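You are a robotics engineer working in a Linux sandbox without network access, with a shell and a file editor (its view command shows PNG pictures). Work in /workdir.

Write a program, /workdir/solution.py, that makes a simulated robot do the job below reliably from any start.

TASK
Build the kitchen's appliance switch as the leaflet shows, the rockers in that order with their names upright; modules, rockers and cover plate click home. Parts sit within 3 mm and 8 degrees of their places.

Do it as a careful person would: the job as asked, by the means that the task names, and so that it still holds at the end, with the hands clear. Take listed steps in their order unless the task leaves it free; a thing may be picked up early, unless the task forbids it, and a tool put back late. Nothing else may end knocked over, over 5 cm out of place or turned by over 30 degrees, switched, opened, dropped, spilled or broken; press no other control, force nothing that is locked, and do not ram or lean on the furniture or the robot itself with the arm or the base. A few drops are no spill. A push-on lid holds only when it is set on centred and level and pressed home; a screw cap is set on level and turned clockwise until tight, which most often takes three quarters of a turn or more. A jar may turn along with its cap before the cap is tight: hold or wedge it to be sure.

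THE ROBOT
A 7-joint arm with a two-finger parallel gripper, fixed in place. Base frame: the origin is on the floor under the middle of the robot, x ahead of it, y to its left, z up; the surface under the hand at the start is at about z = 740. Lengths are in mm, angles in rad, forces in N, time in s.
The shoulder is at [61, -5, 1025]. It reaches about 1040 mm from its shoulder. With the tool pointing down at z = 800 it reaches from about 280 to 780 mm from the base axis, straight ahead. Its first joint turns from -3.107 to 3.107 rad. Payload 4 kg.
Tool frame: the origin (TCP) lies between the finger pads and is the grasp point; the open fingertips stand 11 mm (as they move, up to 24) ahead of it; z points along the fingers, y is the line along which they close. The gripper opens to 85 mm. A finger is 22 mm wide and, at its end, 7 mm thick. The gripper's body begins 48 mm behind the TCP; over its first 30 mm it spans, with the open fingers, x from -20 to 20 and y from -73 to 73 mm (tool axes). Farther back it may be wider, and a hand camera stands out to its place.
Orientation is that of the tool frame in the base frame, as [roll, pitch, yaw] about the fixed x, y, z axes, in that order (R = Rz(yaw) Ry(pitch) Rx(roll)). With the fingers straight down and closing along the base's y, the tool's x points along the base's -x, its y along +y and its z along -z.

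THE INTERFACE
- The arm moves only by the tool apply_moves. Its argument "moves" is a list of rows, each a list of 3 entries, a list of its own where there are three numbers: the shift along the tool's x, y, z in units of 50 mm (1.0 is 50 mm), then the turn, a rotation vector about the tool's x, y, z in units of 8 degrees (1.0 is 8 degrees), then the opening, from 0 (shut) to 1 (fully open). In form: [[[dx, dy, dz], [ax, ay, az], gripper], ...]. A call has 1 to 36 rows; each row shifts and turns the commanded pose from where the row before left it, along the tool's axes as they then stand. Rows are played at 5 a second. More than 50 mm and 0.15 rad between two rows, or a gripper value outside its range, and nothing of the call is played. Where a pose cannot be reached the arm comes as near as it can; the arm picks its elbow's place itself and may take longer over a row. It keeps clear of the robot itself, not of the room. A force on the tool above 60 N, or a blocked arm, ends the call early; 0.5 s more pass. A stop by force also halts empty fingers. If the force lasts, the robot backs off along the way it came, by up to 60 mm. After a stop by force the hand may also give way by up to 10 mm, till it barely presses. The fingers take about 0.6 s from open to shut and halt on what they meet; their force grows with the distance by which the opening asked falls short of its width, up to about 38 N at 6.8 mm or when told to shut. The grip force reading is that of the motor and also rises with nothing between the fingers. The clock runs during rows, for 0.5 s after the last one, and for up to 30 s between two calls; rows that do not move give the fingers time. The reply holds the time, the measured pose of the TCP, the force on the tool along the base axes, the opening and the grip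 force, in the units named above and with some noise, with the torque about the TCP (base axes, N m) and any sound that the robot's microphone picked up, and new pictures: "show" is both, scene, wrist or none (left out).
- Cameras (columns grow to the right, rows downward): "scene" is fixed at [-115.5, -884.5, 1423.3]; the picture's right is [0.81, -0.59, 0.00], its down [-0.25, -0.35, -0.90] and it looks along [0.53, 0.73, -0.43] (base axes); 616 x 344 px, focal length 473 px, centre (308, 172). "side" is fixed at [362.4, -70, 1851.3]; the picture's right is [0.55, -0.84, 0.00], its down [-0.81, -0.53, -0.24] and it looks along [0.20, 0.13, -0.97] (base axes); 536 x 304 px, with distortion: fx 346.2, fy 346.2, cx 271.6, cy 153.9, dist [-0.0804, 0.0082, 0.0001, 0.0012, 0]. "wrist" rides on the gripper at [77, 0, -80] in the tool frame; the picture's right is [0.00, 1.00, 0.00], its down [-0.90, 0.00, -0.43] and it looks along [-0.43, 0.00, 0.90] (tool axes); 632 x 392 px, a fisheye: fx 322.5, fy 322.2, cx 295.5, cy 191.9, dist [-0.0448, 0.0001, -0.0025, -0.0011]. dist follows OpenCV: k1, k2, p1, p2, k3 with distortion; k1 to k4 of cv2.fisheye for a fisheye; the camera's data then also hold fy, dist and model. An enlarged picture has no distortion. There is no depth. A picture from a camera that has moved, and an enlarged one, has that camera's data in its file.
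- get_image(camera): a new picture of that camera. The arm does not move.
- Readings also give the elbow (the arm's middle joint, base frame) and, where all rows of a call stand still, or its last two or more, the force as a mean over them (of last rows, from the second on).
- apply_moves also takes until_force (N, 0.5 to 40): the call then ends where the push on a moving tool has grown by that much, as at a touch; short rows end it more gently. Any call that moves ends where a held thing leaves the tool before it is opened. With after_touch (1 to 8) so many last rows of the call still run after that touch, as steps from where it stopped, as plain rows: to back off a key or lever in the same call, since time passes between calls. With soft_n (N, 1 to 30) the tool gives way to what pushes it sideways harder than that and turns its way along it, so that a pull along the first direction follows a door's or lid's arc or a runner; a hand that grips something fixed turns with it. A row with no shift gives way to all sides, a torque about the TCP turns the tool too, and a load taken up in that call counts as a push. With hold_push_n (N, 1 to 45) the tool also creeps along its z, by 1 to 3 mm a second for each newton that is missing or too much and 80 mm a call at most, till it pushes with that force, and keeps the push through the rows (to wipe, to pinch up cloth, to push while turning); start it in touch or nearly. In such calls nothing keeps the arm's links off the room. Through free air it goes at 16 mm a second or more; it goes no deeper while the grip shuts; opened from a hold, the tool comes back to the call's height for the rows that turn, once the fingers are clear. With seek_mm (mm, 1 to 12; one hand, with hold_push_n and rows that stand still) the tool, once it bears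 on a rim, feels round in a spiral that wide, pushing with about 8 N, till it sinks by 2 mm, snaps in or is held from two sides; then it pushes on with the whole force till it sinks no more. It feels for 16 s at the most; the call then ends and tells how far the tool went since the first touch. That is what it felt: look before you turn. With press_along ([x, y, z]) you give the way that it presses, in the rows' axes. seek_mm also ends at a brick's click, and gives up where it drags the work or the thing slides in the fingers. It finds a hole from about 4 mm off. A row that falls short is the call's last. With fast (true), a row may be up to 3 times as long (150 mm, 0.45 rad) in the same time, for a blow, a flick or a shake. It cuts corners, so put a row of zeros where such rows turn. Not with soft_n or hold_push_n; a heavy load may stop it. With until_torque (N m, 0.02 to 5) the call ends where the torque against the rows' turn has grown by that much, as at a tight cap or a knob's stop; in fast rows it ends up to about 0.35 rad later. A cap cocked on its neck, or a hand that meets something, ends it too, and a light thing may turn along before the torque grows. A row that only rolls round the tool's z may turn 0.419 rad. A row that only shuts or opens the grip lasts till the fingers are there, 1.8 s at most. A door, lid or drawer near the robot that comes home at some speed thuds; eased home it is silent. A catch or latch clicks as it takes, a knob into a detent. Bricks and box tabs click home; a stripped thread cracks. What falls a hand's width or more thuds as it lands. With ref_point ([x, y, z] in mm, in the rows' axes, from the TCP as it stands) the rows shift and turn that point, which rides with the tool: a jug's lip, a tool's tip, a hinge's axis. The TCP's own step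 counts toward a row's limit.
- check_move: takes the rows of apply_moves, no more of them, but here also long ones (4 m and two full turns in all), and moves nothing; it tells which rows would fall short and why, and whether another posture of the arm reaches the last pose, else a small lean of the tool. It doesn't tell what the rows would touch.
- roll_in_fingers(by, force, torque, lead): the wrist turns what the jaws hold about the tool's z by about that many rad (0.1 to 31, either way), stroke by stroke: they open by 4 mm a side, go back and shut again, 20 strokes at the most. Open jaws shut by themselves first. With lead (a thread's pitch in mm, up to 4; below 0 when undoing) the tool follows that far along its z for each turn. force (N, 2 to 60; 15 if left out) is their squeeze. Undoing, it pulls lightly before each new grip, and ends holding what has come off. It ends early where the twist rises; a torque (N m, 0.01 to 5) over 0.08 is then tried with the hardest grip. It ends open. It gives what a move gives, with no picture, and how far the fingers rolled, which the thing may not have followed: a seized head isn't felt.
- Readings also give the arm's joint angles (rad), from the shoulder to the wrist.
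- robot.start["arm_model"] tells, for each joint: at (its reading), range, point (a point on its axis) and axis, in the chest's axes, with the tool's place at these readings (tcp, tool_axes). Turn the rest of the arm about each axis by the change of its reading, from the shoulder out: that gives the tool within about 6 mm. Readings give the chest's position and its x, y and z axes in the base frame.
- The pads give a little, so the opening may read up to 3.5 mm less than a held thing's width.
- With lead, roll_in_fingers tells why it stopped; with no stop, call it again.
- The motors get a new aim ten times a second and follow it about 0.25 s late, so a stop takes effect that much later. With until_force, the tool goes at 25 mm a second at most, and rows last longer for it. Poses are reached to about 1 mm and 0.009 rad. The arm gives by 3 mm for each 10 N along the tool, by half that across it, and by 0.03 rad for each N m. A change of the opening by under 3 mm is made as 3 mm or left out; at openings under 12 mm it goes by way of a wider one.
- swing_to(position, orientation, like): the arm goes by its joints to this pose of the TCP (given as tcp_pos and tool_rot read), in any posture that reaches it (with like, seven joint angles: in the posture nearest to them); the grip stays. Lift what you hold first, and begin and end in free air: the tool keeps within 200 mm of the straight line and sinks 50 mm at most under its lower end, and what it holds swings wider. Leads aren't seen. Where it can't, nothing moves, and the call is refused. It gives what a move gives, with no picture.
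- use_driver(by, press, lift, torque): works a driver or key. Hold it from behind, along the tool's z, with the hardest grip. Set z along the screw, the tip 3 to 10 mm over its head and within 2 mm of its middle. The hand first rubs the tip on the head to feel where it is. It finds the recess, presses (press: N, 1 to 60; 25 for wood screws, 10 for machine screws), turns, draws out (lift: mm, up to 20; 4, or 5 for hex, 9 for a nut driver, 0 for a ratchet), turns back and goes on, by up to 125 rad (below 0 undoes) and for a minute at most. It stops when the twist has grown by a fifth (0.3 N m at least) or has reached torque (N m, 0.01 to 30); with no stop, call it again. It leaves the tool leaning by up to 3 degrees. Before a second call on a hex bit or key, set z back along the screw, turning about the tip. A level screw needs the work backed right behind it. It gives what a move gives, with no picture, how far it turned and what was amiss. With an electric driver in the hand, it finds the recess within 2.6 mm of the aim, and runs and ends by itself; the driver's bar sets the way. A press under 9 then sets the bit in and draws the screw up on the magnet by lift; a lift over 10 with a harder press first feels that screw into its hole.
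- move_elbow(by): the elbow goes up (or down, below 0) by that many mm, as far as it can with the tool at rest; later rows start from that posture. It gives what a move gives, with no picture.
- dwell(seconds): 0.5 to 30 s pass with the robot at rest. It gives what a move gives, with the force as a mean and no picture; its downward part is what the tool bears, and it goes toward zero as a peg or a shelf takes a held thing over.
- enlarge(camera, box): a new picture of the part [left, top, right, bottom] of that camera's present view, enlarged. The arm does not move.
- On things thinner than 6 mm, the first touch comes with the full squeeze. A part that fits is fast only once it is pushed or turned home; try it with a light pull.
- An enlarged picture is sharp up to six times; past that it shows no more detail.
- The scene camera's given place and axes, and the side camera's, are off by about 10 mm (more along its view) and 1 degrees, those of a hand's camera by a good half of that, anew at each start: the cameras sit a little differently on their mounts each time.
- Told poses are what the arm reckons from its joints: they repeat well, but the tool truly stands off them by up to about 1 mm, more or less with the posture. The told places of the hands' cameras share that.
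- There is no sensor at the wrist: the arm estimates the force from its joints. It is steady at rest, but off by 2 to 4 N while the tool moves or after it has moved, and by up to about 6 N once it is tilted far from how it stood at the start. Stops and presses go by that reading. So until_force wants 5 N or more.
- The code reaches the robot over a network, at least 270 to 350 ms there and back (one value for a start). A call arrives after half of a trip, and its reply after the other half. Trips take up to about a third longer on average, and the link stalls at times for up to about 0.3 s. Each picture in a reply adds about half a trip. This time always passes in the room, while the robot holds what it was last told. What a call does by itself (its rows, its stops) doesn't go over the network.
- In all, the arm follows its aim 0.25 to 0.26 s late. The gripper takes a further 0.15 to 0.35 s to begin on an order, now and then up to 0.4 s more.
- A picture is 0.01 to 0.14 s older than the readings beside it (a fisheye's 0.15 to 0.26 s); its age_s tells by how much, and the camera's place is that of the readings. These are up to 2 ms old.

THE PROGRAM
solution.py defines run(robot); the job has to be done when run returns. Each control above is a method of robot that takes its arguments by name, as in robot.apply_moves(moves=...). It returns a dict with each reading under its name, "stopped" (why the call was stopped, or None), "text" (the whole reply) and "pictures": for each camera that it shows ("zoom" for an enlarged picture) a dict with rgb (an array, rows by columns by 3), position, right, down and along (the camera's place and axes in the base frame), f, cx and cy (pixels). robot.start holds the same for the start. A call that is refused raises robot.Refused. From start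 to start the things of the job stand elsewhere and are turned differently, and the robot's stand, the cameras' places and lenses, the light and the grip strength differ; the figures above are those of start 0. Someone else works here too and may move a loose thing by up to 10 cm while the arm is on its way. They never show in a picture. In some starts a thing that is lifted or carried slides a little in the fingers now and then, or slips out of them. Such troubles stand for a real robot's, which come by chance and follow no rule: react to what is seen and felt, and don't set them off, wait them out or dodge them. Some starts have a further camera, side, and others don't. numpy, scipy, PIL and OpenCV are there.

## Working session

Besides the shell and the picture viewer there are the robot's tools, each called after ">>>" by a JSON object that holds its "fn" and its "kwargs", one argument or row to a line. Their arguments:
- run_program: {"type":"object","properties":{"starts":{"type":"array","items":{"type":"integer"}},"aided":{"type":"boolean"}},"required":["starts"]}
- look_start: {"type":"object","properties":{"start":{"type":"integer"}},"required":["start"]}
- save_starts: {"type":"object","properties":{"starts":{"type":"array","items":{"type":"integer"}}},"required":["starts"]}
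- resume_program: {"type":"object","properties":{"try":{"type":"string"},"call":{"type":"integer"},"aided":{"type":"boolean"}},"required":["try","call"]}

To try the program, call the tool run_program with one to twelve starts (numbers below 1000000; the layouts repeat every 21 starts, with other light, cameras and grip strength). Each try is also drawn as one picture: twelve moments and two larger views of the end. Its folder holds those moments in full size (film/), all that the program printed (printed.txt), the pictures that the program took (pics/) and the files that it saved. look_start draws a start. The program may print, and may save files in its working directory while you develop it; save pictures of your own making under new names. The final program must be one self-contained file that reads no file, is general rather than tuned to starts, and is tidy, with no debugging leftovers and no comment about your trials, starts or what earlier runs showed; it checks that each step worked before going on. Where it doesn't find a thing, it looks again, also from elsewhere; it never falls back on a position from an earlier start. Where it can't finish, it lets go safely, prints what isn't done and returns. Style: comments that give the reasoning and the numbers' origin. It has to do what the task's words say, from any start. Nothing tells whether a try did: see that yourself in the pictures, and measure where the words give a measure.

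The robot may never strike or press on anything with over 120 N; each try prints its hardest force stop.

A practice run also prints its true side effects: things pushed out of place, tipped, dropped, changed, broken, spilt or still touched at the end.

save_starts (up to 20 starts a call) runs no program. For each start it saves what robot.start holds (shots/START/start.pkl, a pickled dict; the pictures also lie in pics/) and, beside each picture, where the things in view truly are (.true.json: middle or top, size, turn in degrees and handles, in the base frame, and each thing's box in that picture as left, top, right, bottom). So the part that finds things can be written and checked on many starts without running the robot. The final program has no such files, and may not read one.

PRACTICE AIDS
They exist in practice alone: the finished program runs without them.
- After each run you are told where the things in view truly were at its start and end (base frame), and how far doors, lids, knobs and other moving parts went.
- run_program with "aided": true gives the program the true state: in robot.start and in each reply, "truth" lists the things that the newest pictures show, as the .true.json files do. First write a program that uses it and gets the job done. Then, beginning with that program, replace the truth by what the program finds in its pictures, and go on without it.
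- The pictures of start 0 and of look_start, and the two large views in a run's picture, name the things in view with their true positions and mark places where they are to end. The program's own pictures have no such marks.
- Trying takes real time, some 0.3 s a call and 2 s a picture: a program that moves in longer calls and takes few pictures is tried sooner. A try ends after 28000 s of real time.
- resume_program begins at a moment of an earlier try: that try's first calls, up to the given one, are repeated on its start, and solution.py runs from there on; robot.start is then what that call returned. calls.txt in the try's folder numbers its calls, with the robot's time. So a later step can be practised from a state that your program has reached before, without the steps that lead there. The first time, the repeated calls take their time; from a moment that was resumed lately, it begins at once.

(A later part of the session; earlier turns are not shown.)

```bash
cd /workdir; cat dev/src/50_bench.py dev/src/60_grasp.py
```

```text
# ---------------------------------------------------------------- the bench

PARTS = (FRAME, MODULE, ROCKER, COVER)
HUES = {"red": 0, "orange": 26, "yellow": 50, "green": 130, "blue": 218}    # in degrees
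CELL = 10
CELLS = np.stack(np.meshgrid(*2 * [np.arange(-1200, 1201, CELL)]), -1)      # a map of all within reach


def colour_gaps(rgb):
    """How far the hue of these colours is from each of the rockers' hues, in degrees."""
    hues = cv2.cvtColor(np.float32(rgb).reshape(1, -1, 3), cv2.COLOR_RGB2HSV)[0, :, :1]
    return np.abs(wrap((hues - list(HUES.values())) * DEG)) / DEG


def vividness(rgb):
    """A rocker's colour has 0.35 or more of it, and grey has hardly any."""
    return 1 - rgb.min(-1) / (rgb.max(-1) + 1)


def label(view, shape, place):
    """The name of a part that this view shows, or None: rockers are told apart by their colour."""
    if shape is not ROCKER:
        return shape.name
    colour = np.median(sample(view.rgb, view.project(carry(place, shape.middle + square(4, 1)))), 0)
    return list(HUES)[colour_gaps(colour).argmin()] + " rocker" if vividness(colour) > 0.2 else None


def apart(shape, a, b):
    """How far the shape's corners are from each other in two poses, on average."""
    return length(carry(a, shape.corners) - carry(b, shape.corners)).mean()


def grow(mask, pixels):
    return cv2.dilate(mask.astype(np.uint8), np.ones((2 * pixels + 1,) * 2, np.uint8)) > 0


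class Bench:
    """What the hand camera has found out about the bench and the things on it."""

    def __init__(self, robot, arm):
        self.robot, self.arm = robot, arm
        self.things = []
        self.held = self.hold = None    # the thing in the fingers, and its pose on the tool
        self.lacking = None         # the shape of a part that has got lost and need not lie flat
        self.level = 740.0          # the bench's top, roughly; a touch measures it later
        self.doubt = 8.0            # how far a height may be off, the camera's mount included
        self.mount = np.eye(4)      # the camera's true pose, from its told one
        self.bare = np.zeros(CELLS.shape[:2], bool)
        first = robot.start["pictures"]["wrist"]
        self.gains = white_balance(first)
        self.lens = View(first, self.gains, self.mount, arm.tool, arm.gap)
        self.seat = inverse(arm.tool) @ self.lens.told      # the camera's told pose on the tool

    def named(self, name):
        return [thing for thing in self.things if thing.name == name]

    def learn(self, thing):
        """Note a thing, in place of an earlier sighting of it."""
        self.things = [other for other in self.things if other.name != thing.name
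                       or (thing.shape is MODULE and length(other.middle - thing.middle) > 15)] + [thing]

    def forget(self, thing):
        self.things = [other for other in self.things if other is not thing]

    def resting(self, rest, point, yaw):
        return shift(point[0], point[1], self.level) @ turn(yaw * Z) @ rest

    # ---- room to move

    def room(self, gap, part=None, hold=None):
        """A function that tells how far the hand, or else the arm's links, stay from everything.

        The part is no obstacle; with a hold, it rides on the tool.
        """
        spheres = hand_spheres(gap)
        if hold is not None:
            spheres = np.vstack([spheres, np.insert(carry(hold, part.shape.points[::5]), 3, 0, 1)])

        def measure(tools, skeletons):
            if tools is None:
                centres, radii = Chain.spheres(skeletons), 60     # links of 46 mm radius, and a margin
            else:
                centres = spheres[:, :3] @ tools[:, :3, :3].transpose(0, 2, 1) + tools[:, None, :3, 3]
                radii = spheres[:, 3]
            # A hand that nears the top does so on purpose, so the top needs no margin for the fingers.
            gaps = [centres[..., 2] - self.level + 2]
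            if tools is not None and not self.named("leaflet"):
                gaps[0] = gaps[0] - 300         # until it is found, the leaflet may stand anywhere
            gaps += [thing.distance(centres) - (4 if thing.shape is LEAFLET else 0)
                     for thing in self.things if thing is not part]
            return (np.min(gaps, 0) - radii).min(1)
        return measure

    def possible(self, tools, room, margin=1.5, slack=0.0):
        """For each of these tool poses: whether the arm reaches it and nothing is in the way."""
        good = room(tools, None) > margin
        if good.any():
            _, skeletons, met = self.arm.chain.solve(tools[good], slack)
            good[good] = met & (room(None, skeletons) > 0)
        return good

    def free_map(self, part):
        """For each cell: how far it is from the bench's edge and from all but this part."""
        free = self.bare.copy()
        points = np.insert(CELLS[free], 2, self.level + 5, 1)
        free[free] = np.min([thing.distance(points) for thing in self.things if thing is not part], 0) > 0
        return np.float32(CELL * ndimage.distance_transform_edt(free))

    # ---- looking

    def view(self, picture):
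        view = View(picture, self.gains, self.mount, self.arm.tool, self.arm.gap)
        # A picture's pose is a newer reading of the tool's than the last move's.
        self.arm.tool = view.told @ inverse(self.seat)
        if self.held:
            self.held.place = self.arm.tool @ self.hold
        return view

    def zoom(self, points, subject=None):
        """An enlarged picture round these points; what is near and not under the subject may hide it."""
        self.lens.camera = self.arm.tool @ self.seat @ self.mount
        pixels = self.lens.project(points)
        # Enlarging sharpens up to six times.
        half = np.clip(0.5 * np.ptp(pixels, axis=0).max() + 10, self.lens.size[0] / 12, self.lens.size[1] / 2 - 1)
        centre = np.clip((pixels.min(0) + pixels.max(0)) / 2, half, self.lens.size - half - 1)
        reply = self.robot.enlarge(camera="wrist", box=np.r_[centre - half, centre + half].astype(int).tolist())
        view = self.view(reply["pictures"]["zoom"])
        floor = np.vstack(subject.solids)[:, 2].min() + 3 if subject else self.level
        view.screens += [corners for thing in self.things if thing is not subject for corners in thing.solids
                         if corners[:, 2].max() > floor
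                         and length(thing.middle - view.eye) < length(points.mean(0) - view.eye) + 250]
        return view

    def scan(self, shapes=PARTS):
        """Take a picture, forget the parts that are gone, and take a close look at what is new."""
        view = self.view(self.robot.get_image(camera="wrist")["pictures"]["wrist"])
        ground = np.insert(CELLS, 2, self.level, -1).astype(float)
        green = view.holds(ground) & (sample(view.foreign, view.project(ground)) < -0.5)
        labels, count = ndimage.label(green)
        if count:
            self.bare |= labels == np.bincount(labels[green]).argmax()
        for thing in [thing for thing in self.things if thing.loose]:
            view.screens = view.fingers + [c for other in self.things if other is not thing for c in other.solids]
            points = carry(thing.place, thing.shape.points)
            if view.shows(points).mean() > 0.8 and np.mean(sample(view.foreign, view.project(points)) > 0) < 0.1:
                self.forget(thing)
        if self.bare.sum() > 100:
            self.examine(view, shapes)
        return view

    def examine(self, view, shapes):
        """Find the blots on the bench's top that no known thing explains, and recognise them."""
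        top = np.zeros(self.bare.shape, np.uint8)
        cv2.fillConvexPoly(top, cv2.convexHull(np.argwhere(self.bare.T).astype(np.int32)), 1)
        # Parts are 8 to 40 mm high, so their outlines lie about 10 mm over the top.
        ground = view.ground(view.pixels, self.level + 10)
        on_top = sample(cv2.erode(top, None), (ground[..., :2] - CELLS[0, 0]) / CELL) > 0
        unseen = ~(on_top & view.holds(ground)) | grow(view.paint(view.fingers), 2 + int(self.doubt))
        new = ndimage.binary_closing(view.foreign > 0, iterations=2) & ~unseen
        for _ in range(20):
            known = grow(view.paint([corners for thing in self.things for corners in thing.solids]), 4)
            blots = ndimage.binary_opening(new & ~known)
            labels, _ = ndimage.label(blots)
            # What is cut off by the fingers or the bench's edge is left for another view.
            blots &= ~np.isin(labels, labels[grow(unseen, 1)])
            if not blots.any():
                return
            blot = labels == np.bincount(labels[blots]).argmax()
            centre, sides, _ = cv2.minAreaRect(np.float32(ground[blot][:, :2]))
            fitting = [shape for shape in shapes if 0.55 < max(sides) / (2 * shape.radius) < 1.5 and min(sides) > 12]
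            thing = self.recognise(fitting, centre) if fitting else None
            if thing is None and MODULE in shapes and 45 < max(sides) < 260 and min(sides) > 20:
                # Small parts that lie close together make one blot; begin with its thickest spot.
                thickest = ground.reshape(-1, 3)[ndimage.distance_transform_edt(blot).argmax()]
                thing = self.recognise((MODULE, ROCKER), thickest)
            if thing is None:
                new &= ~blot
            else:
                new &= ~grow(view.paint(thing.solids), 4)
                self.learn(thing)

    def recognise(self, shapes, point):
        """The thing of one of these shapes that lies near this point, in whatever way, or None."""
        radius = max(shape.radius for shape in shapes)
        view = self.zoom(np.r_[point[:2], self.level + 10] + ring(radius, radius, 0) * 1.1)
        found = []
        for shape in shapes:
            step = shape.step
            yaws = np.arange(0, 2 * np.pi, 1.5 * step / shape.radius)
            places = [self.resting(rest, point, yaw) for rest in shape.rests for yaw in yaws]
            for guess in distinct(view.search(shape, places, square(5 * step, step), step, True), 10, 0.3):
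                place, share, _ = view.fit(shape, guess, flat_spread(self.doubt), reach=1.5 * step)
                found.append((share + view.contrast(shape, place)[0] + view.favour(shape, place), share, shape, place))
        score, share, shape, place = max(found, key=lambda entry: entry[0])
        if self.lacking in shapes and share < 0.75:
            part = self.tilted(view, self.lacking, np.r_[point[:2], self.level + 15], max(0.58, share + 0.08))
            if part:
                return part
        name = label(view, shape, place)
        if not name or score < 1.0 or share < 0.58 or view.shows(carry(place, shape.points)).mean() < 0.7:
            return None
        return Thing(shape, place, name)

    def tilted(self, view, shape, point, least):
        """The part of this shape that lies near the point at any tilt, if more than `least` of its edges fit."""
        place, share = view.search_all_round(shape, point)
        points, name = carry(place, shape.points), label(view, shape, place)
        if (not name or share < least or view.contrast(shape, place)[0] < 0.3 or view.shows(points).mean() < 0.7
                or points[:, 2].min() < self.level - 10):
            return None
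        return Thing(shape, place, name, fallen=True)

    def find_fallen(self, shape, earlier, now):
        """Look for a part of this shape where two views from one pose differ."""
        height = self.level + 40        # half way up what has been built
        changes = now.changes(earlier, height)
        blots = ndimage.binary_opening(ndimage.binary_closing(changes > 0, iterations=4), iterations=3)
        others = [corners for thing in self.things if thing.loose for corners in thing.solids]
        labels, _ = ndimage.label(blots & ~grow(now.paint(now.fingers + others), 4))
        sizes = np.bincount(labels.ravel())[1:]
        for index in np.argsort(-sizes)[:3]:
            centre, sides, _ = cv2.minAreaRect(np.float32(now.ground(now.pixels[labels == index + 1], height)[:, :2]))
            if max(sides) > 0.6 * shape.radius:
                point = np.r_[centre, height]
                view = self.zoom(point + ring(shape.radius, shape.radius, 0) * 1.5)
                view.screens, view.foreign = view.fingers, view.borrow(now, changes, height)
                part = self.tilted(view, shape, point, 0.55)
                if part:
                    return self.learn(part)

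    def close_view(self, thing, margin, instead=None):
        corners = carry(thing.place, thing.shape.corners)
        return self.zoom(corners + unit(corners - thing.middle) * margin, instead or thing)

    def track(self, thing, spread=None, axes=np.eye(3), reach=8.0, angle=0.2, instead=None):
        """Measure anew a thing that may have slid and turned in the plane of the first two axes.

        Gives the view that showed it, or None.
        """
        shape, middle = thing.shape, thing.middle
        view = self.close_view(thing, reach + 2, instead)
        spread = spread or (ANY_WAY if thing.fallen else flat_spread(self.doubt))
        fits = []
        for step in min(shape.step, reach / 2) * np.array([1, 0.5]):
            angles = np.linspace(-angle, angle, 2 * int(angle * shape.radius / step / 1.5) + 3)
            places = [shift(middle) @ turn(axes[:, 2] * a) @ shift(-middle) @ thing.place for a in angles]
            found = view.search(shape, places, square(reach, step, axes[:, 0], axes[:, 1]), step, False)
            guesses = [place for _, place in (found[:8] if fits else found[:4] + [(0, thing.place)])]
            fits += [view.fit(shape, guess, spread, axes, 1.5 * step) for guess in guesses]
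            # A point on an edge speaks for a pose and one off all edges against it; a far pose needs more proof.
            merits = [(share - 0.4) * count - 0.7 * apart(shape, place, thing.place) for place, share, count in fits]
            place, share, _ = fits[np.argmax(merits)]
            if share > 0.7:     # otherwise the search is made again, twice as finely
                break
        if share < 0.55:        # a right fit has 0.7 or more of its points on edges, a wrong one about 0.35
            return None
        thing.place = place
        return view

    def calibrate(self, sightings, level=None):
        """Find the camera's true mount from (told camera pose, box in camera) pairs: the box stands still.

        The box's height and the camera's height on the tool trade against each other
        unless a touch has given the bench's level.
        """
        box = self.named("box")[0]

        def placed(x):
            return self.resting(BOX.rests[0] @ shift(0, 0, x[8]), x[6:8], x[9])

        def misfit(x):
            # The mount is off by about 6 mm and 0.6 degrees, a told pose by under 1 mm.
            terms = [x[:6] / np.repeat([6, 0.01], 3), [(self.level + x[8] - (level or self.level)) / (0.1 if level else 8)]]
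            for told, seen in sightings:
                spread = np.repeat([0.3 + length(seen[:3, 3]) / 1000, 0.002], 3)
                terms.append(difference(placed(x), told @ nudge(x[:6]) @ seen) / spread)
            return np.concatenate(terms)

        x = least_squares(misfit, np.r_[np.zeros(6), box.middle[:2], 0, heading(box.place[:, 0])],
                          loss="soft_l1", x_scale="jac").x
        box.place, self.mount = placed(x), nudge(x[:6])
        self.level += x[8]

    def find_leaflet(self, view):
        """Look for the sheet's lower edge: paper above it, bench before it and at its ends.

        It faces the reader, as the board's arrow does, and may stand anywhere round the box.
        """
        box = self.named("box")[0]
        view.screens = view.fingers + box.solids
        across = np.linspace(-195, 195, 14)
        paper = carry(SHEET, [[x, y, 0] for x in across for y in (20, 70)])
        front = np.array([[x, -14, 0] for x in across])
        ends = [np.array([[x * side, y, 0] for x in (226, 240) for y in (30, 60)]) for side in (-1, 1)]
        offsets, best, guess = square(480, 12), 0, None
        for yaw in heading(box.place[:, 0]) + np.arange(-24, 25, 3) * DEG:
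            place = self.resting(np.eye(4), box.middle, yaw)

            def foreign(points):
                return sample(view.clear_foreign, view.project(carry(place, points) + offsets[:, None])).mean(1)

            # From aside the sheet hides the bench at its far end; there, look past its edge.
            signs = [foreign(paper), -foreign(front)] + [-np.minimum(foreign(end), foreign(carry(SHEET, end)))
                                                         for end in ends]
            scores = np.min(signs, 0) + np.mean(signs, 0)
            if scores.max() > best:
                best, guess = scores.max(), shift(offsets[scores.argmax()]) @ place
        guesses = [self.resting(np.eye(4), old.place[:, 3], heading(old.place[:, 0])) for old in self.named("leaflet")]
        guesses += [guess] if best > 1.2 else []
        # The printed borders run 5 mm inside the sheet's edges, so begin from either side of them.
        fits = [view.fit(LEAFLET, guess @ shift(offset), flat_spread(self.doubt, 0.003), reach=14)
                for guess in guesses for offset in square(12, 12)]
        if fits:
            place, share, count = max(fits, key=lambda fit: (fit[1] - 0.5) * fit[2])
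            if share > 0.75 and count > 55:
                self.learn(Thing(LEAFLET, place))

    def read_order(self):
        """The rockers' colours from left to right in the leaflet's view from above, or None."""
        page = self.named("leaflet")[0].place @ SHEET
        row = PANEL + np.outer(np.arange(-2, 3), [PANEL_PITCH, 0, 0])
        view = self.zoom(carry(page, PANEL + ring(90, 60, 0)), self.named("leaflet")[0])
        if not view.shows(carry(page, row)).all():
            return None
        patches = row[:, None] + square(0.25 * PANEL_PITCH, 0.25 * PANEL_PITCH)
        best, order = 0, None
        for offset in square(14, 1):
            colours = sample(view.rgb, view.project(carry(page, patches + offset)))
            likeness = np.exp(-(colour_gaps(colours).reshape(5, -1, 5) / 20) ** 2)
            match = (vividness(colours)[..., None] * likeness).mean(1)
            places, hues = linear_sum_assignment(-match)
            if match[places, hues].min() > best:
                best, order = match[places, hues].min(), [list(HUES)[hue] for hue in hues]
        return order if best > 0.15 else None


# ---------------------------------------------------------------- grasps

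HOVER = 60.0        # over a grasp: clear of all parts, and the camera sees the part between the fingers
TIP_GAP = 1.5       # under the fingertips, for the arm's error of about 1 mm
# More than 62 degrees of lean would bring the gripper's body down on the bench.
LEANS = DEG * np.r_[0, np.outer([10, 18, 26, 35, 45, 50, 55, 58, 62], [1, -1]).ravel()]
SKEWS = DEG * np.outer([9, 18, 27, 36, 41, 45], [1, -1]).ravel()
PAD = np.array([[x, 0, -back] for x in range(-10, 11, 2) for back in range(1, 30, 2)], float)   # 4 mm2 each


class Grasp:
    """A way to take a part: the tool's pose in the part's axes, and the gaps shut and open.

    A skewed grasp meets the part's corners. That is firm enough to carry it,
    but it may or may not turn straight as the fingers close.
    """

    def __init__(self, tool, width, opening, skew, cost):
        self.tool, self.width, self.opening, self.skew, self.cost = tool, width, opening, skew, cost


def tip_corners(tool, width):
    return carry(tool, ring(11, width / 2 + 7, fingertip(width)))


def grasps(shape, up, later_up, leans=LEANS, skews=(0,), floor=None):
    """The grasps that keep the fingers over the bench while `up`, and then `later_up`, points upward.

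    With a floor, the fingertips keep over that height in the part instead.
    """
    found = []
    for rank, (middle, axis, width, half) in enumerate(shape.grips):
        if max(abs(axis @ up), abs(axis @ later_up)) > 0.15:
            continue
        level = unit(np.cross(up, axis))
        pad = PAD + fingertip(width) * Z
        for lean, side in itertools.product(leans, (1, -1)):
            along = np.cos(lean) * np.cross(level, axis) + np.sin(lean) * level
            if along @ later_up > -np.cos(64 * DEG):
                continue
            tool = pose(np.c_[np.cross(side * axis, along), side * axis, along],
                        middle - (fingertip(width) - 7) * along)

            def lifted(tool, way):
                ground = (shape.corners @ way).min() if floor is None else floor
                return shift(way * max(0, ground + TIP_GAP - (tip_corners(tool, width) @ way).min())) @ tool

            # Of a leaning pad only a corner meets a flat part; bring that corner to the grip's middle.
            tool = lifted(tool, up)
            points = carry(tool, pad) - middle
            low = np.abs(points @ up) < np.abs(up) @ half
            if not low.any():
                continue
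            tool = lifted(shift(-level * (points[low] @ level).mean()) @ tool, later_up)
            area = 4 * (np.abs(carry(tool, pad) - middle) <= np.add(half, axis)).all(1).sum()
            if area < 28:
                continue
            cost = np.arccos(min(-along @ up, -along @ later_up, 1)) + 0.4 * rank + 30 / area
            for skew in skews:
                skewed = shift(middle) @ turn(skew * up) @ shift(-np.array(middle)) @ tool
                span, across, points = width, skewed[:3, 1], shape.points - middle
                if skew:
                    between = points[np.abs(points @ np.cross(up, across)) < 14] @ across
                    span, skewed = np.ptp(between), shift(across * (between.max() + between.min()) / 2) @ skewed
                # The narrower opening is for a part that lies close to another.
                found += [Grasp(skewed, width, round(span + play), skew, cost + abs(skew) + extra)
                          for play, extra in ((14, 0), (7, 0.3)) if span + play < 85]
    return found


def seating_grasps(shape):
    """From straight above and across the row, with the fingertips over the face that is seated."""
    return [grasp for grasp in grasps(shape, Z, Z, leans=(0,), floor=0) if abs(grasp.tool[1, 1]) > 0.9]


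def column(tool):
    """Poses on the way down to this one."""
    return np.array([shift(0, 0, height) @ tool for height in (0, 10, 25, HOVER)])
```

```bash
cd /workdir; sed -n 1,280p dev/src/70_job.py
```

```text
# ---------------------------------------------------------------- the job

# How far over its seat a part first meets its guides. In them it stays up to
# 2.7 mm high until it is pressed; on top of them it would stay 5 mm high or more.
ENTRY = {FRAME: 7.5, MODULE: 27.0, ROCKER: 5.0, COVER: 11.0}
PROUD = 4.0
MODULE_SEAT, ROCKER_SEAT = 8.5, 16.5        # over the box's top
HALF_TURN = turn(np.pi * Z)
ALOFT = 400.0   # a swing by the joints may sink 50 mm and must clear the leaflet, 265 mm high
LIFT = 25.0     # of a part over the bench, before it is carried off
EMPTY = 8.0     # a gap under this holds nothing: no part is thinner than 12 mm where it is held


class Job:
    def __init__(self, robot):
        self.robot, self.arm = robot, Arm(robot)
        self.bench, self.chain = Bench(robot, self.arm), self.arm.chain
        self.box = None         # with all that is mounted on it
        self.anchor = None      # the box's pose as calibrated; it is screwed to the bench
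        self.seats = {}         # for a part's name, the poses on the box that it may end in
        self.grasp = self.origin = None     # how the held part was taken, and where it lay
        self.post = self.earlier = None     # a tool pose high over the box, and the view from it before this step
        self.tried = []         # grasps (tool poses) and parking places that were used for the present step

    # ---- getting about

    def travel(self, goal, opening=None):
        arm, bench = self.arm, self.bench
        room = bench.room(max(arm.gap, opening or 0), bench.held, bench.hold)
        path = arm.route(arm.joints, arm.aim, goal, room)
        if path is None:
            raise Trouble("there is no free way there")
        arm.follow(path, opening)
        arm.lift_elbow()

    def look_at(self, point, distance, twists=(0, 90, -90), gap=0):
        """Bring the camera this far from the point; whether it got there.

        Shut fingers hide the least, open ones leave the middle of the picture free.
        """
        bearing, room = heading(point - self.chain.hub), self.bench.room(gap)
        for twist in twists:
            # With the camera outward, a lean of 25 degrees lets it look straight down.
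            for lean in (25, 12, 40, 0, 55) if twist == 0 else (0, 12, 25, -12):
                tool = self.chain.from_polar([0, bearing, 0, 0, -lean * DEG, twist * DEG])[0]
                tool[:3, 3] += point - carry(tool @ self.bench.seat, [0, -0.05 * distance, distance])
                if self.bench.possible(tool[None], room, 20)[0]:
                    try:
                        self.travel(tool, gap)
                        return True
                    except Trouble:
                        continue
        return False

    def lookouts(self, near=None):
        """Go from one high view to the next, the nearest to that point first; each covers about 600 x 1200 mm."""
        fans = [[(680, 0), (680, 45), (680, -45)],
                [(r, side * b) for r, b in ((370, 20), (370, 70), (530, 25), (850, 22), (700, 80)) for side in (1, -1)]]
        for fan in fans:
            points = [self.chain.hub + [r * np.cos(b * DEG), r * np.sin(b * DEG), self.bench.level] for r, b in fan]
            while points:
                here = self.arm.tool[:3, 3] if near is None else near
                point = points.pop(int(np.argmin(length(np.array(points) - here))))
                if self.look_at(point, 490):
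                    yield

    # ---- getting to know the bench

    def find_box_and_leaflet(self):
        bench, views = self.bench, []
        self.arm.unwind(bench.level + ALOFT)
        for _ in self.lookouts(self.chain.hub + [680, 0, 0]):
            views.append(bench.scan([BOX]))
            if bench.named("box"):
                break
        else:
            raise Trouble("the box is nowhere to be seen")
        self.box = bench.named("box")[0]
        # Further views are taken only while none has shown the leaflet.
        further = (bench.scan([]) for x, y, twist in itertools.product((0, 150, -150), (170, 320), (0, 90, -90))
                   if self.look_at(carry(self.box.place, [x, y, -52]), 490, (twist,)))
        for view in itertools.chain(views, further):
            bench.find_leaflet(view)
            if bench.named("leaflet"):
                return
        raise Trouble("the leaflet is nowhere to be seen")

    def calibrate(self):
        """See the box from several sides to find the camera's mount, and touch it for its height."""
        bench, sightings = self.bench, []
        twist = self.chain.twists(self.box.place[None] @ DOWN)[0] / DEG
        twists = sorted([twist, twist - np.copysign(180, twist)], key=lambda t: abs(t - self.arm.joints[6] / DEG))
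        for distance, twist in ((270, twists[0]), (330, 0), (270, twists[1]), (300, 45), (300, -45)):
            if len(sightings) < 3 and self.look_at(self.box.middle, distance, (twist,)):
                seen = Thing(BOX, self.box.place)
                view = bench.track(seen, flat_spread(10, 0.03), reach=20, angle=0.06, instead=self.box)
                if view:
                    sightings.append((view.told, inverse(view.camera) @ seen.place))
        if len(sightings) < 3:
            raise Trouble("the box could not be measured")
        bench.calibrate(sightings)
        # With 45 mm between them, the fingertips come down on the box's two long walls.
        tool = self.over(self.box.place, 45)
        self.travel(shift(0, 0, 20) @ tool, 45)
        if not self.arm.feel(shift(0, 0, -15) @ tool, 6, 10):
            raise Trouble("the box is not where it was seen")
        level = carry(self.arm.tool, fingertip(self.arm.gap) * Z)[2] - BOX.rests[0][2, 3]
        self.arm.rise(40)
        bench.calibrate(sightings, level)
        bench.doubt, self.anchor = 1.0, self.box.place

    def over(self, place, gap):
        """The handier tool pose that has the fingertips at this place, closing along its y."""
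        tools = np.array([place @ side @ DOWN @ shift(0, 0, -fingertip(gap)) for side in (np.eye(4), HALF_TURN)])
        twists = self.chain.twists(tools)
        return tools[np.argmin(np.abs(twists - self.arm.joints[6]) + 9 * (np.abs(twists) > 2.5))]

    def read_leaflet(self):
        for distance, twist in itertools.product((400, 490), (0, 90, -90)):
            leaflet = self.bench.named("leaflet")[0]
            if self.look_at(carry(leaflet.place, [40, -40, 0]), distance, (twist,)):
                self.bench.find_leaflet(self.bench.scan([]))
                order = self.bench.read_order()
                if order:
                    return order
        raise Trouble("the leaflet could not be read")

    def loose(self, name):
        return [thing for thing in self.bench.named(name) if thing.loose]

    def survey(self, enough, near=None):
        """Look over the bench until `enough` holds."""
        for _ in self.lookouts(near):
            self.bench.scan()
            if enough():
                return

    def overview(self):
        """See the box and what is round it, each time from the same pose."""
        if self.post is not None:
            self.travel(self.post, 85)
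        elif self.look_at(self.anchor[:3, 3], 360, gap=85):
            self.post = self.arm.aim
        else:
            raise Trouble("the box cannot be seen from above")
        self.bench.scan()
        return self.bench.zoom(self.anchor[:3, 3] + ring(200, 200, 0))

    def search(self, name, shape, count):
        """Of this name there should be so many loose parts. One that is lacking may have fallen on the work."""
        near, bench = self.arm.tool[:3, 3], self.bench
        bench.lacking = shape
        now = self.overview() if len(self.loose(name)) < count else None
        if len(self.loose(name)) < count:
            bench.find_fallen(shape, self.earlier, now)
        if not self.loose(name):
            self.survey(lambda: self.loose(name), near)
        bench.lacking = None
        # From afar the height of a fallen part is known to a few mm only.
        for part in self.loose(name):
            if part.fallen and self.look_at(part.middle, 130 + shape.radius, (90, -90, 0), 85):
                if not bench.track(part, reach=12):
                    bench.forget(part)

    # ---- planning

    def repeats(self, poses, within):
        """How often each of these poses has been tried: what did not help once, seldom does a second time."""
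        return sum((length(poses[:, :3, 3] - old[:3, 3]) < within) & (length(poses[:, :3, :3] - old[:3, :3]).max(1) < 0.1)
                   for old in self.tried)

    def takeable(self, part, candidates):
        """Those grasps that can be made where the part lies, the best first."""
        found = []
        for opening in {grasp.opening for grasp in candidates}:
            group = [grasp for grasp in candidates if grasp.opening == opening]
            tools = np.array([column(part.place @ grasp.tool) for grasp in group])
            good = self.bench.possible(tools.reshape(-1, 4, 4), self.bench.room(opening)).reshape(len(group), -1)
            twists = np.abs(self.chain.twists(tools[:, 0]))
            costs = np.array([grasp.cost for grasp in group]) + 0.15 * twists + self.repeats(tools[:, 0], 8)
            found += [(cost, grasp) for grasp, fine, cost in zip(group, good.all(1), costs) if fine]
        return [grasp for _, grasp in sorted(found, key=lambda entry: entry[0])]

    def seatings(self, part):
        """The (grasp, seat) pairs that take an upright part straight to a seat, the best first."""
        if part.up[2] < 0.95:
            return []
        pairs = list(itertools.product(self.takeable(part, seating_grasps(part.shape)), self.seats[part.name]))
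        if not pairs:
            return []
        picks = np.array([part.place @ grasp.tool for grasp, _ in pairs])
        twists = self.chain.twists(picks)
        hovers = np.array([self.anchor @ shift(0, 0, self.headroom(part, seat)) @ seat @ grasp.tool
                           for grasp, seat in pairs])
        good = self.bench.possible(hovers, self.bench.room(pairs[0][0].opening, part))
        turns = np.abs(self.chain.twists(hovers) - twists) + np.abs(twists - self.arm.joints[6])
        costs = np.array([grasp.cost for grasp, _ in pairs]) + 0.1 * turns + self.repeats(picks, 8)
        return [pairs[i] for i in np.argsort(costs) if good[i]]

    def headroom(self, part, seat):
        """How far over its seat a part is clear of all that is built so far."""
        return self.box.shape.corners[:, 2].max() - carry(seat, part.shape.corners)[:, 2].min() + 12

    def ready(self, part, place):
        """Whether a part that lay at this place could be taken to its seat, or else be stood up."""
        place, part.place = part.place, place
        result = self.seatings(part) if part.up[2] > 0.95 else self.takeable(part, grasps(part.shape, part.up, Z))
        part.place = place
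        return bool(result)

    def parking(self, part, hold, opening, rest, joints, start):
        """A free place where a part so held can be set down in this rest, if possible ready for more; or None."""
        bench = self.bench
        free = bench.free_map(part)
        radii = length(CELLS - self.chain.hub[:2])
        spots = CELLS[::4, ::4][((free > 45) & (radii > 380) & (radii < 700))[::4, ::4]]
        if not len(spots):
            return None
        # Short ways are best, and at 520 mm out the hand can lean most ways.
        costs = (length(spots - part.middle[:2]) + length(spots - self.box.middle[:2])
                 + 2 * np.abs(length(spots - self.chain.hub[:2]) - 520)) / 500
        goals = np.array([bench.resting(rest, spot, yaw) for spot in spots for yaw in np.arange(0, 360, 20) * DEG])
        outline = part.shape.points[::8] @ goals[:, :2, :3].transpose(0, 2, 1) + goals[:, None, :2, 3]
        space = sample(free, (outline - CELLS[0, 0]) / CELL).min(1)
        tools = goals @ inverse(hold)
        costs = (np.repeat(costs, 18) + 0.3 * np.abs(self.chain.twists(tools) - joints[6])
                 - np.minimum(space, 70) / 50 + self.repeats(goals, 90))
        order = np.argsort(costs)[space[np.argsort(costs)] > 28]
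        room, laden = bench.room(opening, part), bench.room(opening, part, hold)
        batches = (order[first:first + 60] for first in range(0, len(order), 60))
        candidates = (i for batch in batches for i in batch[bench.possible(tools[batch], room, 1)][:3])
        makeshift = None
        for i in itertools.islice(candidates, 24):
            ready = self.ready(part, goals[i])
            if ((ready or makeshift is None) and bench.possible(column(tools[i]), room, 1).all()
                    and self.arm.route(joints, start, shift(0, 0, LIFT) @ tools[i], laden)):
                if ready:
                    return goals[i]
                makeshift = goals[i]
        return makeshift

    def relocation(self, part):
        """A grasp and a rest that bring the part nearer to being seated: upright if that can be, or None."""
        arm, makeshift = self.arm, None
        rests = sorted(part.shape.rests, key=lambda rest: -round(rest[2, 2]) - 0.5 * (rest[2, :3] @ part.up))
        options = [(rest, {}) for rest in rests if rest[2, 2] > (0.9 if part.up[2] > 0.95 else -0.9)]
        # Failing that it is only moved: taken plainly, above the edge of the 12 mm board, or askew.
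        board = (part.shape.corners @ part.rest[2, :3]).min() + 12
        options += [(part.rest, way) for way in ({}, {"floor": board}, {"skews": SKEWS})]
        # A tilted part is taken as if it lay on a sloping bench, on either of the sides that it lies between.
        ups = [rest[2, :3] for rest in rests if rest[2, :3] @ part.up > 0.5]
        for rest, way in options:
            candidates = [grasp for up in ups for grasp in grasps(part.shape, up, rest[2, :3], **way)]
            for grasp in self.takeable(part, candidates)[:6]:
                tool = part.place @ grasp.tool
                if arm.route(arm.joints, arm.aim, shift(0, 0, HOVER) @ tool, self.bench.room(grasp.opening)):
                    lifted = shift(0, 0, LIFT) @ tool
                    joints = self.chain.solve(lifted[None])[0][0]
                    goal = self.parking(part, inverse(grasp.tool), grasp.opening, rest, joints, lifted)
                    if goal is not None and self.ready(part, goal):
                        return grasp, rest
                    if goal is not None:
                        makeshift = makeshift or (grasp, rest)
                        break
        return makeshift

    # ---- handling

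    def take(self, part, grasp):
        arm, bench = self.arm, self.bench
        self.tried.append(part.place @ grasp.tool)
        self.travel(shift(0, 0, HOVER) @ part.place @ grasp.tool, grasp.opening)
        # Someone may have moved the part, or a neighbour, while the arm was on its way.
        bench.scan()
        view = bench.track(part) if part in bench.things else None
        if (not view or label(view, part.shape, part.place) != part.name
                or (part.up[2] > 0.95 and view.marked(part.shape, part.place) < 0)):
            bench.forget(part)
            raise Trouble(f"the {part.name} is no longer where it was")
        tool = part.place @ grasp.tool
```

```bash
cd /workdir; sed -n 281,530p dev/src/70_job.py; cat dev/harness.py dev/x_drop.py
```

```text
        if not bench.possible(column(tool), bench.room(grasp.opening), 0.5, SLACK).all():
            raise Trouble(f"the {part.name} must be taken another way")
        arm.follow(line(arm.aim, shift(0, 0, HOVER - 10) @ tool) + [shift(0, 0, HOVER - 15) @ tool])
        if arm.feel(tool) and arm.tool[2, 3] > tool[2, 3] + 2.5:
            raise Trouble(f"the fingers met something over the {part.name}")
        arm.grip(0)
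        if not (EMPTY < arm.gap < grasp.opening - 3 if grasp.skew else abs(arm.gap - grasp.width + 0.5) < 3):
            arm.grip(grasp.opening)
            raise Trouble(f"the fingers did not close on the {part.name}")
        bench.held, bench.hold = part, inverse(grasp.tool)
        self.grasp, self.origin, part.fallen = grasp, part.place, False
        arm.rise(LIFT)

    def regard(self):
        """Measure how the part sits in the fingers, for it can slide and turn between the pads; whether it was seen."""
        arm, bench = self.arm, self.bench
        part = bench.held
        part.place = arm.tool @ bench.hold
        if arm.gap < EMPTY:
            raise Trouble(f"the {part.name} slipped out")
        if self.grasp.skew or not bench.track(part, flat_spread(0.5, 0.015), arm.tool[:3, [2, 0, 1]], 7, 0.4):
            return False
        bench.hold = inverse(arm.tool) @ part.place
        return True

    def let_go(self, height):
        arm, bench = self.arm, self.bench
        bench.held.place = arm.tool @ bench.hold
        bench.held = bench.hold = None
        arm.grip(self.grasp.opening)
        arm.rise(height)

    def park(self, rest):
        """Set the held part down on a free spot, or else where it came from."""
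        arm, bench = self.arm, self.bench
        part = bench.held
        self.regard()
        goal = self.parking(part, bench.hold, self.grasp.opening, rest, arm.joints, arm.aim)
        if goal is None:
            goal = self.origin
        self.tried.append(goal)
        self.travel(shift(0, 0, LIFT) @ goal @ inverse(bench.hold))
        self.regard()
        tool = goal @ inverse(bench.hold)
        arm.go(shift(0, 0, 12) @ tool)
        arm.feel(shift(0, 0, -2) @ tool, 6, 15)
        self.let_go(HOVER)
        part.place = goal
        # Which way a rocker's name reads shows only once it is upright, so then it is recognised afresh.
        unread = part.shape is ROCKER and goal[2, 2] > 0.95 > self.origin[2, 2]
        if unread or not bench.track(part, angle=0.2 + abs(self.grasp.skew)):
            bench.forget(part)
            bench.scan()

    def fetch(self, name, shape, count):
        """Take a part of this name from above, after setting it upright within reach; gives its seat."""
        for _ in range(6):
            self.search(name, shape, count)
            parts = sorted(self.loose(name), key=lambda part: (not part.fallen, -round(part.up[2]),
                                                               length(part.middle - self.box.middle)))
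            if not parts:
                raise Trouble(f"no {name} can be found")
            # If none can be taken, another part that lies close to one is put aside.
            others = [other for part in parts for other in self.bench.things
                      if other.loose and other.name != name and other.distance(part.middle[None])[0] < part.shape.radius + 60]
            for part in parts + others:
                pairs = self.seatings(part) if part.name == name else []
                if pairs:
                    self.take(part, pairs[0][0])
                    return pairs[0][1]
                plan = self.relocation(part)
                if plan:
                    self.take(part, plan[0])
                    self.park(plan[1])
                    break
            else:
                for part in parts:
                    self.bench.forget(part)
                raise Trouble(f"no {name} can be reached")
        raise Trouble(f"the {name} will not stand where it can be taken")

    def locate_box(self):
        """The arm stands up to 1 mm off its told pose; from here the box seems moved by that. Gives the view."""
        self.box.place = self.anchor
        view = self.bench.close_view(self.box, 2)
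        place, share, _ = view.fit(self.box.shape, self.anchor, [1, 1, 0.5, 0.003, 0.003, 0.005], reach=2.5)
        if share > 0.5 and apart(BOX, place, self.anchor) < 3:
            self.box.place = place
        return view

    def set_in(self, seat):
        """Lower the held part onto its seat and let go."""
        arm, bench = self.arm, self.bench
        part = bench.held
        headroom, entry = self.headroom(part, seat), ENTRY[part.shape]

        def tool(height):
            return shift(0, 0, height) @ self.box.place @ seat @ inverse(bench.hold)

        self.travel(tool(headroom))
        for _ in range(3):
            # Part and box are measured from one pose, so the errors of arm and camera cancel.
            if not self.regard():
                raise Trouble(f"the {part.name} cannot be made out in the fingers")
            # Fingertips that stand out under the part would land before it is in its guides.
            if tip_corners(inverse(bench.hold), arm.gap)[:, 2].min() < 1.5 - PROUD or bench.hold[2, 2] > -0.95:
                raise Trouble(f"the {part.name} has slid too far in the fingers")
            self.locate_box()
            arm.go(tool(headroom - 2))
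            if not arm.feel(tool(entry + 6)):
                # Friction keeps the tool about 1 mm off its aim, the same way all through a descent.
                offset = nudge(difference(arm.tool, arm.aim) * [1, 1, 0, 0.5, 0.5, 0.5])
                above, below = tool(entry + 3) @ offset, tool(-3) @ offset
                arm.play(line(arm.aim, above, 3) + line(above, below, 3), until_force=8)
            height = arm.tool[2, 3] - tool(0)[2, 3]
            if arm.gap > EMPTY and (arm.snapped or height < PROUD):
                return self.let_go(22)
            arm.rise(headroom - height)
        raise Trouble(f"the {part.name} does not go in")

    def press(self, part, seat):
        """Press the part with the fingertips, harder step by step, until it snaps."""
        arm = self.arm
        # On the cover the tips bear on the two rails beside its window.
        gap = 42 if part.shape is COVER else 0
        top = seat @ shift(0, 0, part.shape.corners[:, 2].max())
        tool = self.over(self.box.place @ top, gap)
        arm.follow(line(arm.aim, shift(0, 0, 10) @ tool), gap)
        arm.feel(shift(0, 0, -4) @ tool, 6, 10)

        def proud():
            return carry(arm.tool, fingertip(arm.gap) * Z)[2] - (self.anchor @ top)[2, 3]

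        # Higher than this it is caught on something, and force would not help.
        if proud() < PROUD:
            for force in (18, 27, 36, 45):
                if not arm.snapped:
                    arm.play([arm.aim] * 8, hold_push_n=force)
            if not arm.snapped:
                # The reading may be 4 N too high; the arm gives by 3 mm for each further 10 N.
                arm.play([shift(0, 0, -3) @ arm.aim] * 3)
        home = arm.snapped or abs(proud()) < 0.6
        arm.rise(70)
        if not home:
            raise Trouble(f"the {part.name} did not click home")

    def inspect(self, part):
        """The frame gives no click, so see that it lies flat on its pins."""
        self.arm.rise(35)
        self.locate_box()
        seat = part.place
        if not self.bench.track(part, flat_spread(3, 0.03), reach=5, angle=0.05) or apart(part.shape, part.place, seat) > 2:
            raise Trouble(f"the {part.name} does not lie on its pins")

    def mount(self, name, shape, count=1):
        """Bring one of so many parts of this name to its seat; whatever goes wrong, look and begin again."""
        self.tried, self.earlier = [], None
        for _ in range(12):
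            try:
                self.earlier = self.earlier or self.overview()
                seat = self.fetch(name, shape, count)
                part, self.arm.snapped = self.bench.held, False
                self.set_in(seat)
                part.place = self.box.place @ seat
                if part.shape is FRAME:
                    self.inspect(part)
                elif not self.arm.snapped:
                    self.press(part, seat)
                self.bench.forget(part)
                self.box.shape = self.box.shape.joined(part.shape, seat)
                return
            except Trouble as trouble:
                print(f"Trying again: {trouble}.")
                self.recover()
        raise Trouble(f"the {name} could not be mounted")

    def back_off(self):
        """Rise a little if the hand is low. Meanwhile fingers that have lost their part shut."""
        arm, bench = self.arm, self.bench
        arm.rise((30 if bench.held else HOVER) if arm.aim[2, 3] < bench.level + 160 else 0)
        if bench.held and arm.gap < EMPTY:
            bench.forget(bench.held)
            bench.lacking, bench.held, bench.hold = bench.held.shape, None, None

    def recover(self):
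        """Get the fingers empty and the arm into a posture from which it can go on, and look round."""
        self.back_off()
        if self.bench.held:
            try:
                self.park(self.bench.held.rest)
            except Trouble:
                self.back_off()
                self.put_down()
        self.arm.unwind(self.bench.level + ALOFT)
        self.bench.scan()

    def put_down(self):
        """The last resort: lower what is held until it bears on something, and let go."""
        arm = self.arm
        if self.bench.held:
            arm.feel(shift(0, 0, self.bench.level - arm.aim[2, 3]) @ arm.aim)
            self.bench.forget(self.bench.held)
            self.let_go(HOVER)

    def check(self, order):
        """Look at the finished switch; the names of the parts that are not as they should be."""
        if not any(self.look_at(self.box.middle, distance) for distance in (250, 350, 490)):
            return ["the last check"]
        view, wrong = self.locate_box(), []
        for name in [f"{colour} rocker" for colour in order]:
            seat = self.box.place @ self.seats[name][0]
            if label(view, ROCKER, seat) != name or view.marked(ROCKER, seat) < 0:
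                wrong.append(name)
        place, share, _ = view.fit(COVER, self.box.place, flat_spread(1), reach=2)
        return wrong + ["cover"] * bool(share < 0.4 or apart(COVER, place, self.box.place) > 3)

    def build(self, undone):
        """Do the leaflet's steps in their order, and strike each from the list as it is done."""
        self.find_box_and_leaflet()
        self.calibrate()
        order = self.read_leaflet()
        self.seats = {"frame": [np.eye(4), HALF_TURN], "cover": [np.eye(4), HALF_TURN],
                      "module": [shift(0, 0, MODULE_SEAT)],
                      **{f"{colour} rocker": [shift(x, 0, ROCKER_SEAT)] for x, colour in zip(WINDOWS, order)}}
        self.survey(lambda: sum(thing.loose for thing in self.bench.things) >= 12)
        self.mount("frame", FRAME)
        undone.remove("frame")
        for done, x in enumerate(WINDOWS):
            self.seats["module"] = [shift(x, 0, MODULE_SEAT) @ side for side in (np.eye(4), HALF_TURN)]
            self.mount("module", MODULE, 5 - done)
        undone.remove("modules")
        for colour in order:
            self.mount(f"{colour} rocker", ROCKER)
        undone.remove("rockers")
        self.mount("cover", COVER)
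        undone[:] = self.check(order)


def run(robot):
    job, undone = Job(robot), ["frame", "modules", "rockers", "cover"]
    try:
        job.build(undone)
    except Trouble as trouble:
        print(f"Giving up: {trouble}.")
        with suppress(Trouble):
            job.put_down()
            job.arm.rise(HOVER)
    print(f"Not done: {', '.join(undone)}." if undone else "The switch is built.")


# ======== dev harness (never in the final file)
import pickle, time as _time, traceback, builtins
LOG=[];TXT=open('dev.txt','w');CALL=[0];NOW=[0.0]
def say(*a):
    TXT.write(f'[{CALL[0]:3d} {NOW[0]:6.1f}] '+' '.join(str(x) for x in a)+'\n');TXT.flush()
def r1(a,n=1): return np.round(np.asarray(a,float),n).tolist()
def p6(M): return r1(M[:3,3])+r1(Rotation.from_matrix(M[:3,:3]).as_euler('xyz',degrees=True))
def print(*a):
    say('PRINT',*a);builtins.print(f'[{CALL[0]} {NOW[0]:.0f}s]',*a)
class Proxy:
    def __init__(s,robot): s.r=robot;s.start=robot.start;s.Refused=robot.Refused
    def __getattr__(s,name):
        def f(**k):
            CALL[0]+=1;r=getattr(s.r,name)(**k);NOW[0]=r.get('time_s',NOW[0])
            if 'tcp_pos' in r:
                o={a:b for a,b in k.items() if a!='moves'}
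                say('   ',name,len(k.get('moves',[])),o or '','tcp',r['tcp_pos'],'F',r['ft_force'],'gap',r['finger_gap'],r['finger_force'],r.get('heard',''),r['stopped'] or '','q',r1(r['joint angles'],2) if len(k.get('moves',[]))>6 else '')
            LOG.append(('call',CALL[0],name,k,{a:b for a,b in r.items() if a!='pictures'}))
            return r
        return f
BUILT=[];_joined=Shape.joined
def joined(s,part,offset): BUILT.append((part.name,offset));return _joined(s,part,offset)
Shape.joined=joined
def world(b): return dict(things=[(t.shape.name,t.name,t.place.copy(),t.loose) for t in b.things],built=list(BUILT),level=b.level,mount=b.mount.copy(),doubt=b.doubt,lacking=b.lacking and b.lacking.name,gap=b.arm.gap,tool=b.arm.tool.copy(),held=b.things.index(b.held) if b.held in b.things else None,hold=b.hold)
def hook(cls,name,after):
    f=getattr(cls,name)
    def g(self,*a,**k):
        pre=world(self) if cls is Bench else None
        if cls is Bench and name=='track': pre['guess']=a[0].place.copy();pre['fallen']=a[0].fallen;pre['index']=[i for i,t in enumerate(self.things) if t is k.get('instead',a[0])]
        t=_time.process_time()
        if cls is Job and name in('take','park','set_in','press','mount','survey','recover','put_down'): say('>',name,[getattr(x,'name',x) for x in a if isinstance(x,(str,Thing))])
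        r=f(self,*a,**k);after(self,a,k,r,pre,round(_time.process_time()-t,2));return r
    setattr(cls,name,g)
FITS=[]
_fit=View.fit
def fit(self,*a,**k):
    r=_fit(self,*a,**k);FITS.append(r);return r
View.fit=fit
def share_of(place): 
    s=[round(f[1],2) for f in FITS if f[0] is place] or [round(max(f[1] for f in FITS),2) if FITS else None];FITS.clear();return s[0]
def a_rec(b,a,k,r,pre,t):
    say('recognise',[s.name for s in a[0]],r1(a[1],0),'->',r and r.name,r and p6(r.place),share_of(r and r.place),t)
    LOG.append(('recognise',CALL[0],pre,[s.name for s in a[0]],a[1],r and (r.shape.name,r.name,r.place)))
def a_track(b,a,k,r,pre,t):
    d=difference(pre['guess'],a[0].place)
    say('track',a[0].name,bool(r),'moved',r1(d[:3],2),r1(d[3:]/DEG),share_of(a[0].place),t)
    LOG.append(('track',CALL[0],pre,a[0].shape.name,a[1:],{x:y for x,y in k.items() if x!='instead'},a[0].place.copy() if r else None))
hook(Bench,'recognise',a_rec);hook(Bench,'track',a_track)
hook(Bench,'scan',lambda b,a,k,r,pre,t:(say('scan',len(pre['things']),'->',len(b.things),t),LOG.append(('scan',CALL[0],pre,world(b)))))
hook(Bench,'calibrate',lambda b,a,k,r,pre,t:say('calibrate',r1(difference(np.eye(4),b.mount)*[1,1,1,1e3,1e3,1e3]),'level',round(b.level,2),p6(b.named('box')[0].place),[r1(difference(b.named('box')[0].place,x@b.mount@y)*[1,1,1,1e3,1e3,1e3]) for x,y in a[0]]))
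hook(Bench,'find_leaflet',lambda b,a,k,r,pre,t:say('leaflet',[p6(x.place) for x in b.named('leaflet')],share_of(None),t))
hook(Bench,'read_order',lambda b,a,k,r,pre,t:say('order',r,t))
for n in ('take','park','set_in','press','mount','survey','recover','put_down'): hook(Job,n,lambda *a:None)
hook(Job,'relocation',lambda j,a,k,r,pre,t:say('relocation',a[0].name,r and ('cost',round(r[0].cost,2),'w',r[0].width,'lean',round(np.degrees(np.arccos(-(a[0].place@r[0].tool)[2,2])))),t))
hook(Job,'locate_box',lambda j,a,k,r,pre,t:(say('locate',r1(difference(j.anchor,FITS[-1][0])*[1,1,1,1e3,1e3,1e3]),round(FITS[-1][1],2),FITS[-1][2],t),LOG.append(('locate',CALL[0],world(j.bench),j.anchor)),FITS.clear()))
JOB=[]
_init=Job.__init__
def init(self,robot): _init(self,robot);JOB.append(self)
Job.__init__=init
_run=run
def run(robot):
    try: (globals().get('dev_run') or _run)(Proxy(robot))
    except KeyboardInterrupt: print("stopped")
    except Exception: print(traceback.format_exc()[-350:])
    finally:
        b=JOB[0].bench
        pickle.dump(dict(log=LOG,world=world(b),bare=b.bare,start={a:b for a,b in robot.start.items() if a!='pictures'},lens={a:b for a,b in robot.start['pictures']['wrist'].items() if a!='rgb'}),open('log.pkl','wb'))
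        builtins.print('calls',CALL[0],'t',NOW[0],'cpu',round(_time.process_time()))
hook(Bench,'tilted',lambda b,a,k,r,pre,t:say('tilted',a[1].name,r1(a[2],0),r and p6(r.place),share_of(r and r.place),t))
hook(Bench,'find_fallen',lambda b,a,k,r,pre,t:(say('fallen',len(b.things)-len(pre['things'])),LOG.append(('fallen',CALL[0],pre,a[0].name,a[1].call,a[2].call))))
_view=Bench.view
def view(s,p): v=_view(s,p);v.call=CALL[0];return v
Bench.view=view

# dev: open the fingers once for each part, near or over the box
RNG=np.random.default_rng(1);DROPPED=set();_set_in=Job.set_in
def set_in(self,seat):
    key=len(BUILT);part=self.bench.held
    if key not in DROPPED and key>=6:
        DROPPED.add(key)
        rng=np.random.default_rng(key+int(abs(self.robot.start['joint angles'][0]*1e4+self.anchor[0,3]*100)))
        off=shift(rng.uniform(-90,90),rng.uniform(-55,55),self.headroom(part,seat)+5)@turn(rng.uniform(-.5,.5)*Z)
        try: self.travel(self.box.place@off@shift(0,0,seat[2,3])@pose(seat[:3,:3])@inverse(self.bench.hold))
        except Trouble: self.travel(self.box.place@shift(0,0,self.headroom(part,seat))@seat@inverse(self.bench.hold))
        self.arm.grip(self.grasp.opening);self.arm.rise(40);self.arm.grip(0)
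        say('DROP',part.name,r1(off[:3,3]))
        raise Trouble('test drop of '+part.name)
    return _set_in(self,seat)
Job.set_in=set_in
_rng=builtins.range
_mount=Job.mount
def mount(self,*a):
    n=[0];rec=self.recover
    def r():
        n[0]+=1
        if n[0]>5: raise KeyboardInterrupt from None
        rec()
    self.recover=r
    try: _mount(self,*a)
    finally: del self.recover
Job.mount=mount
```

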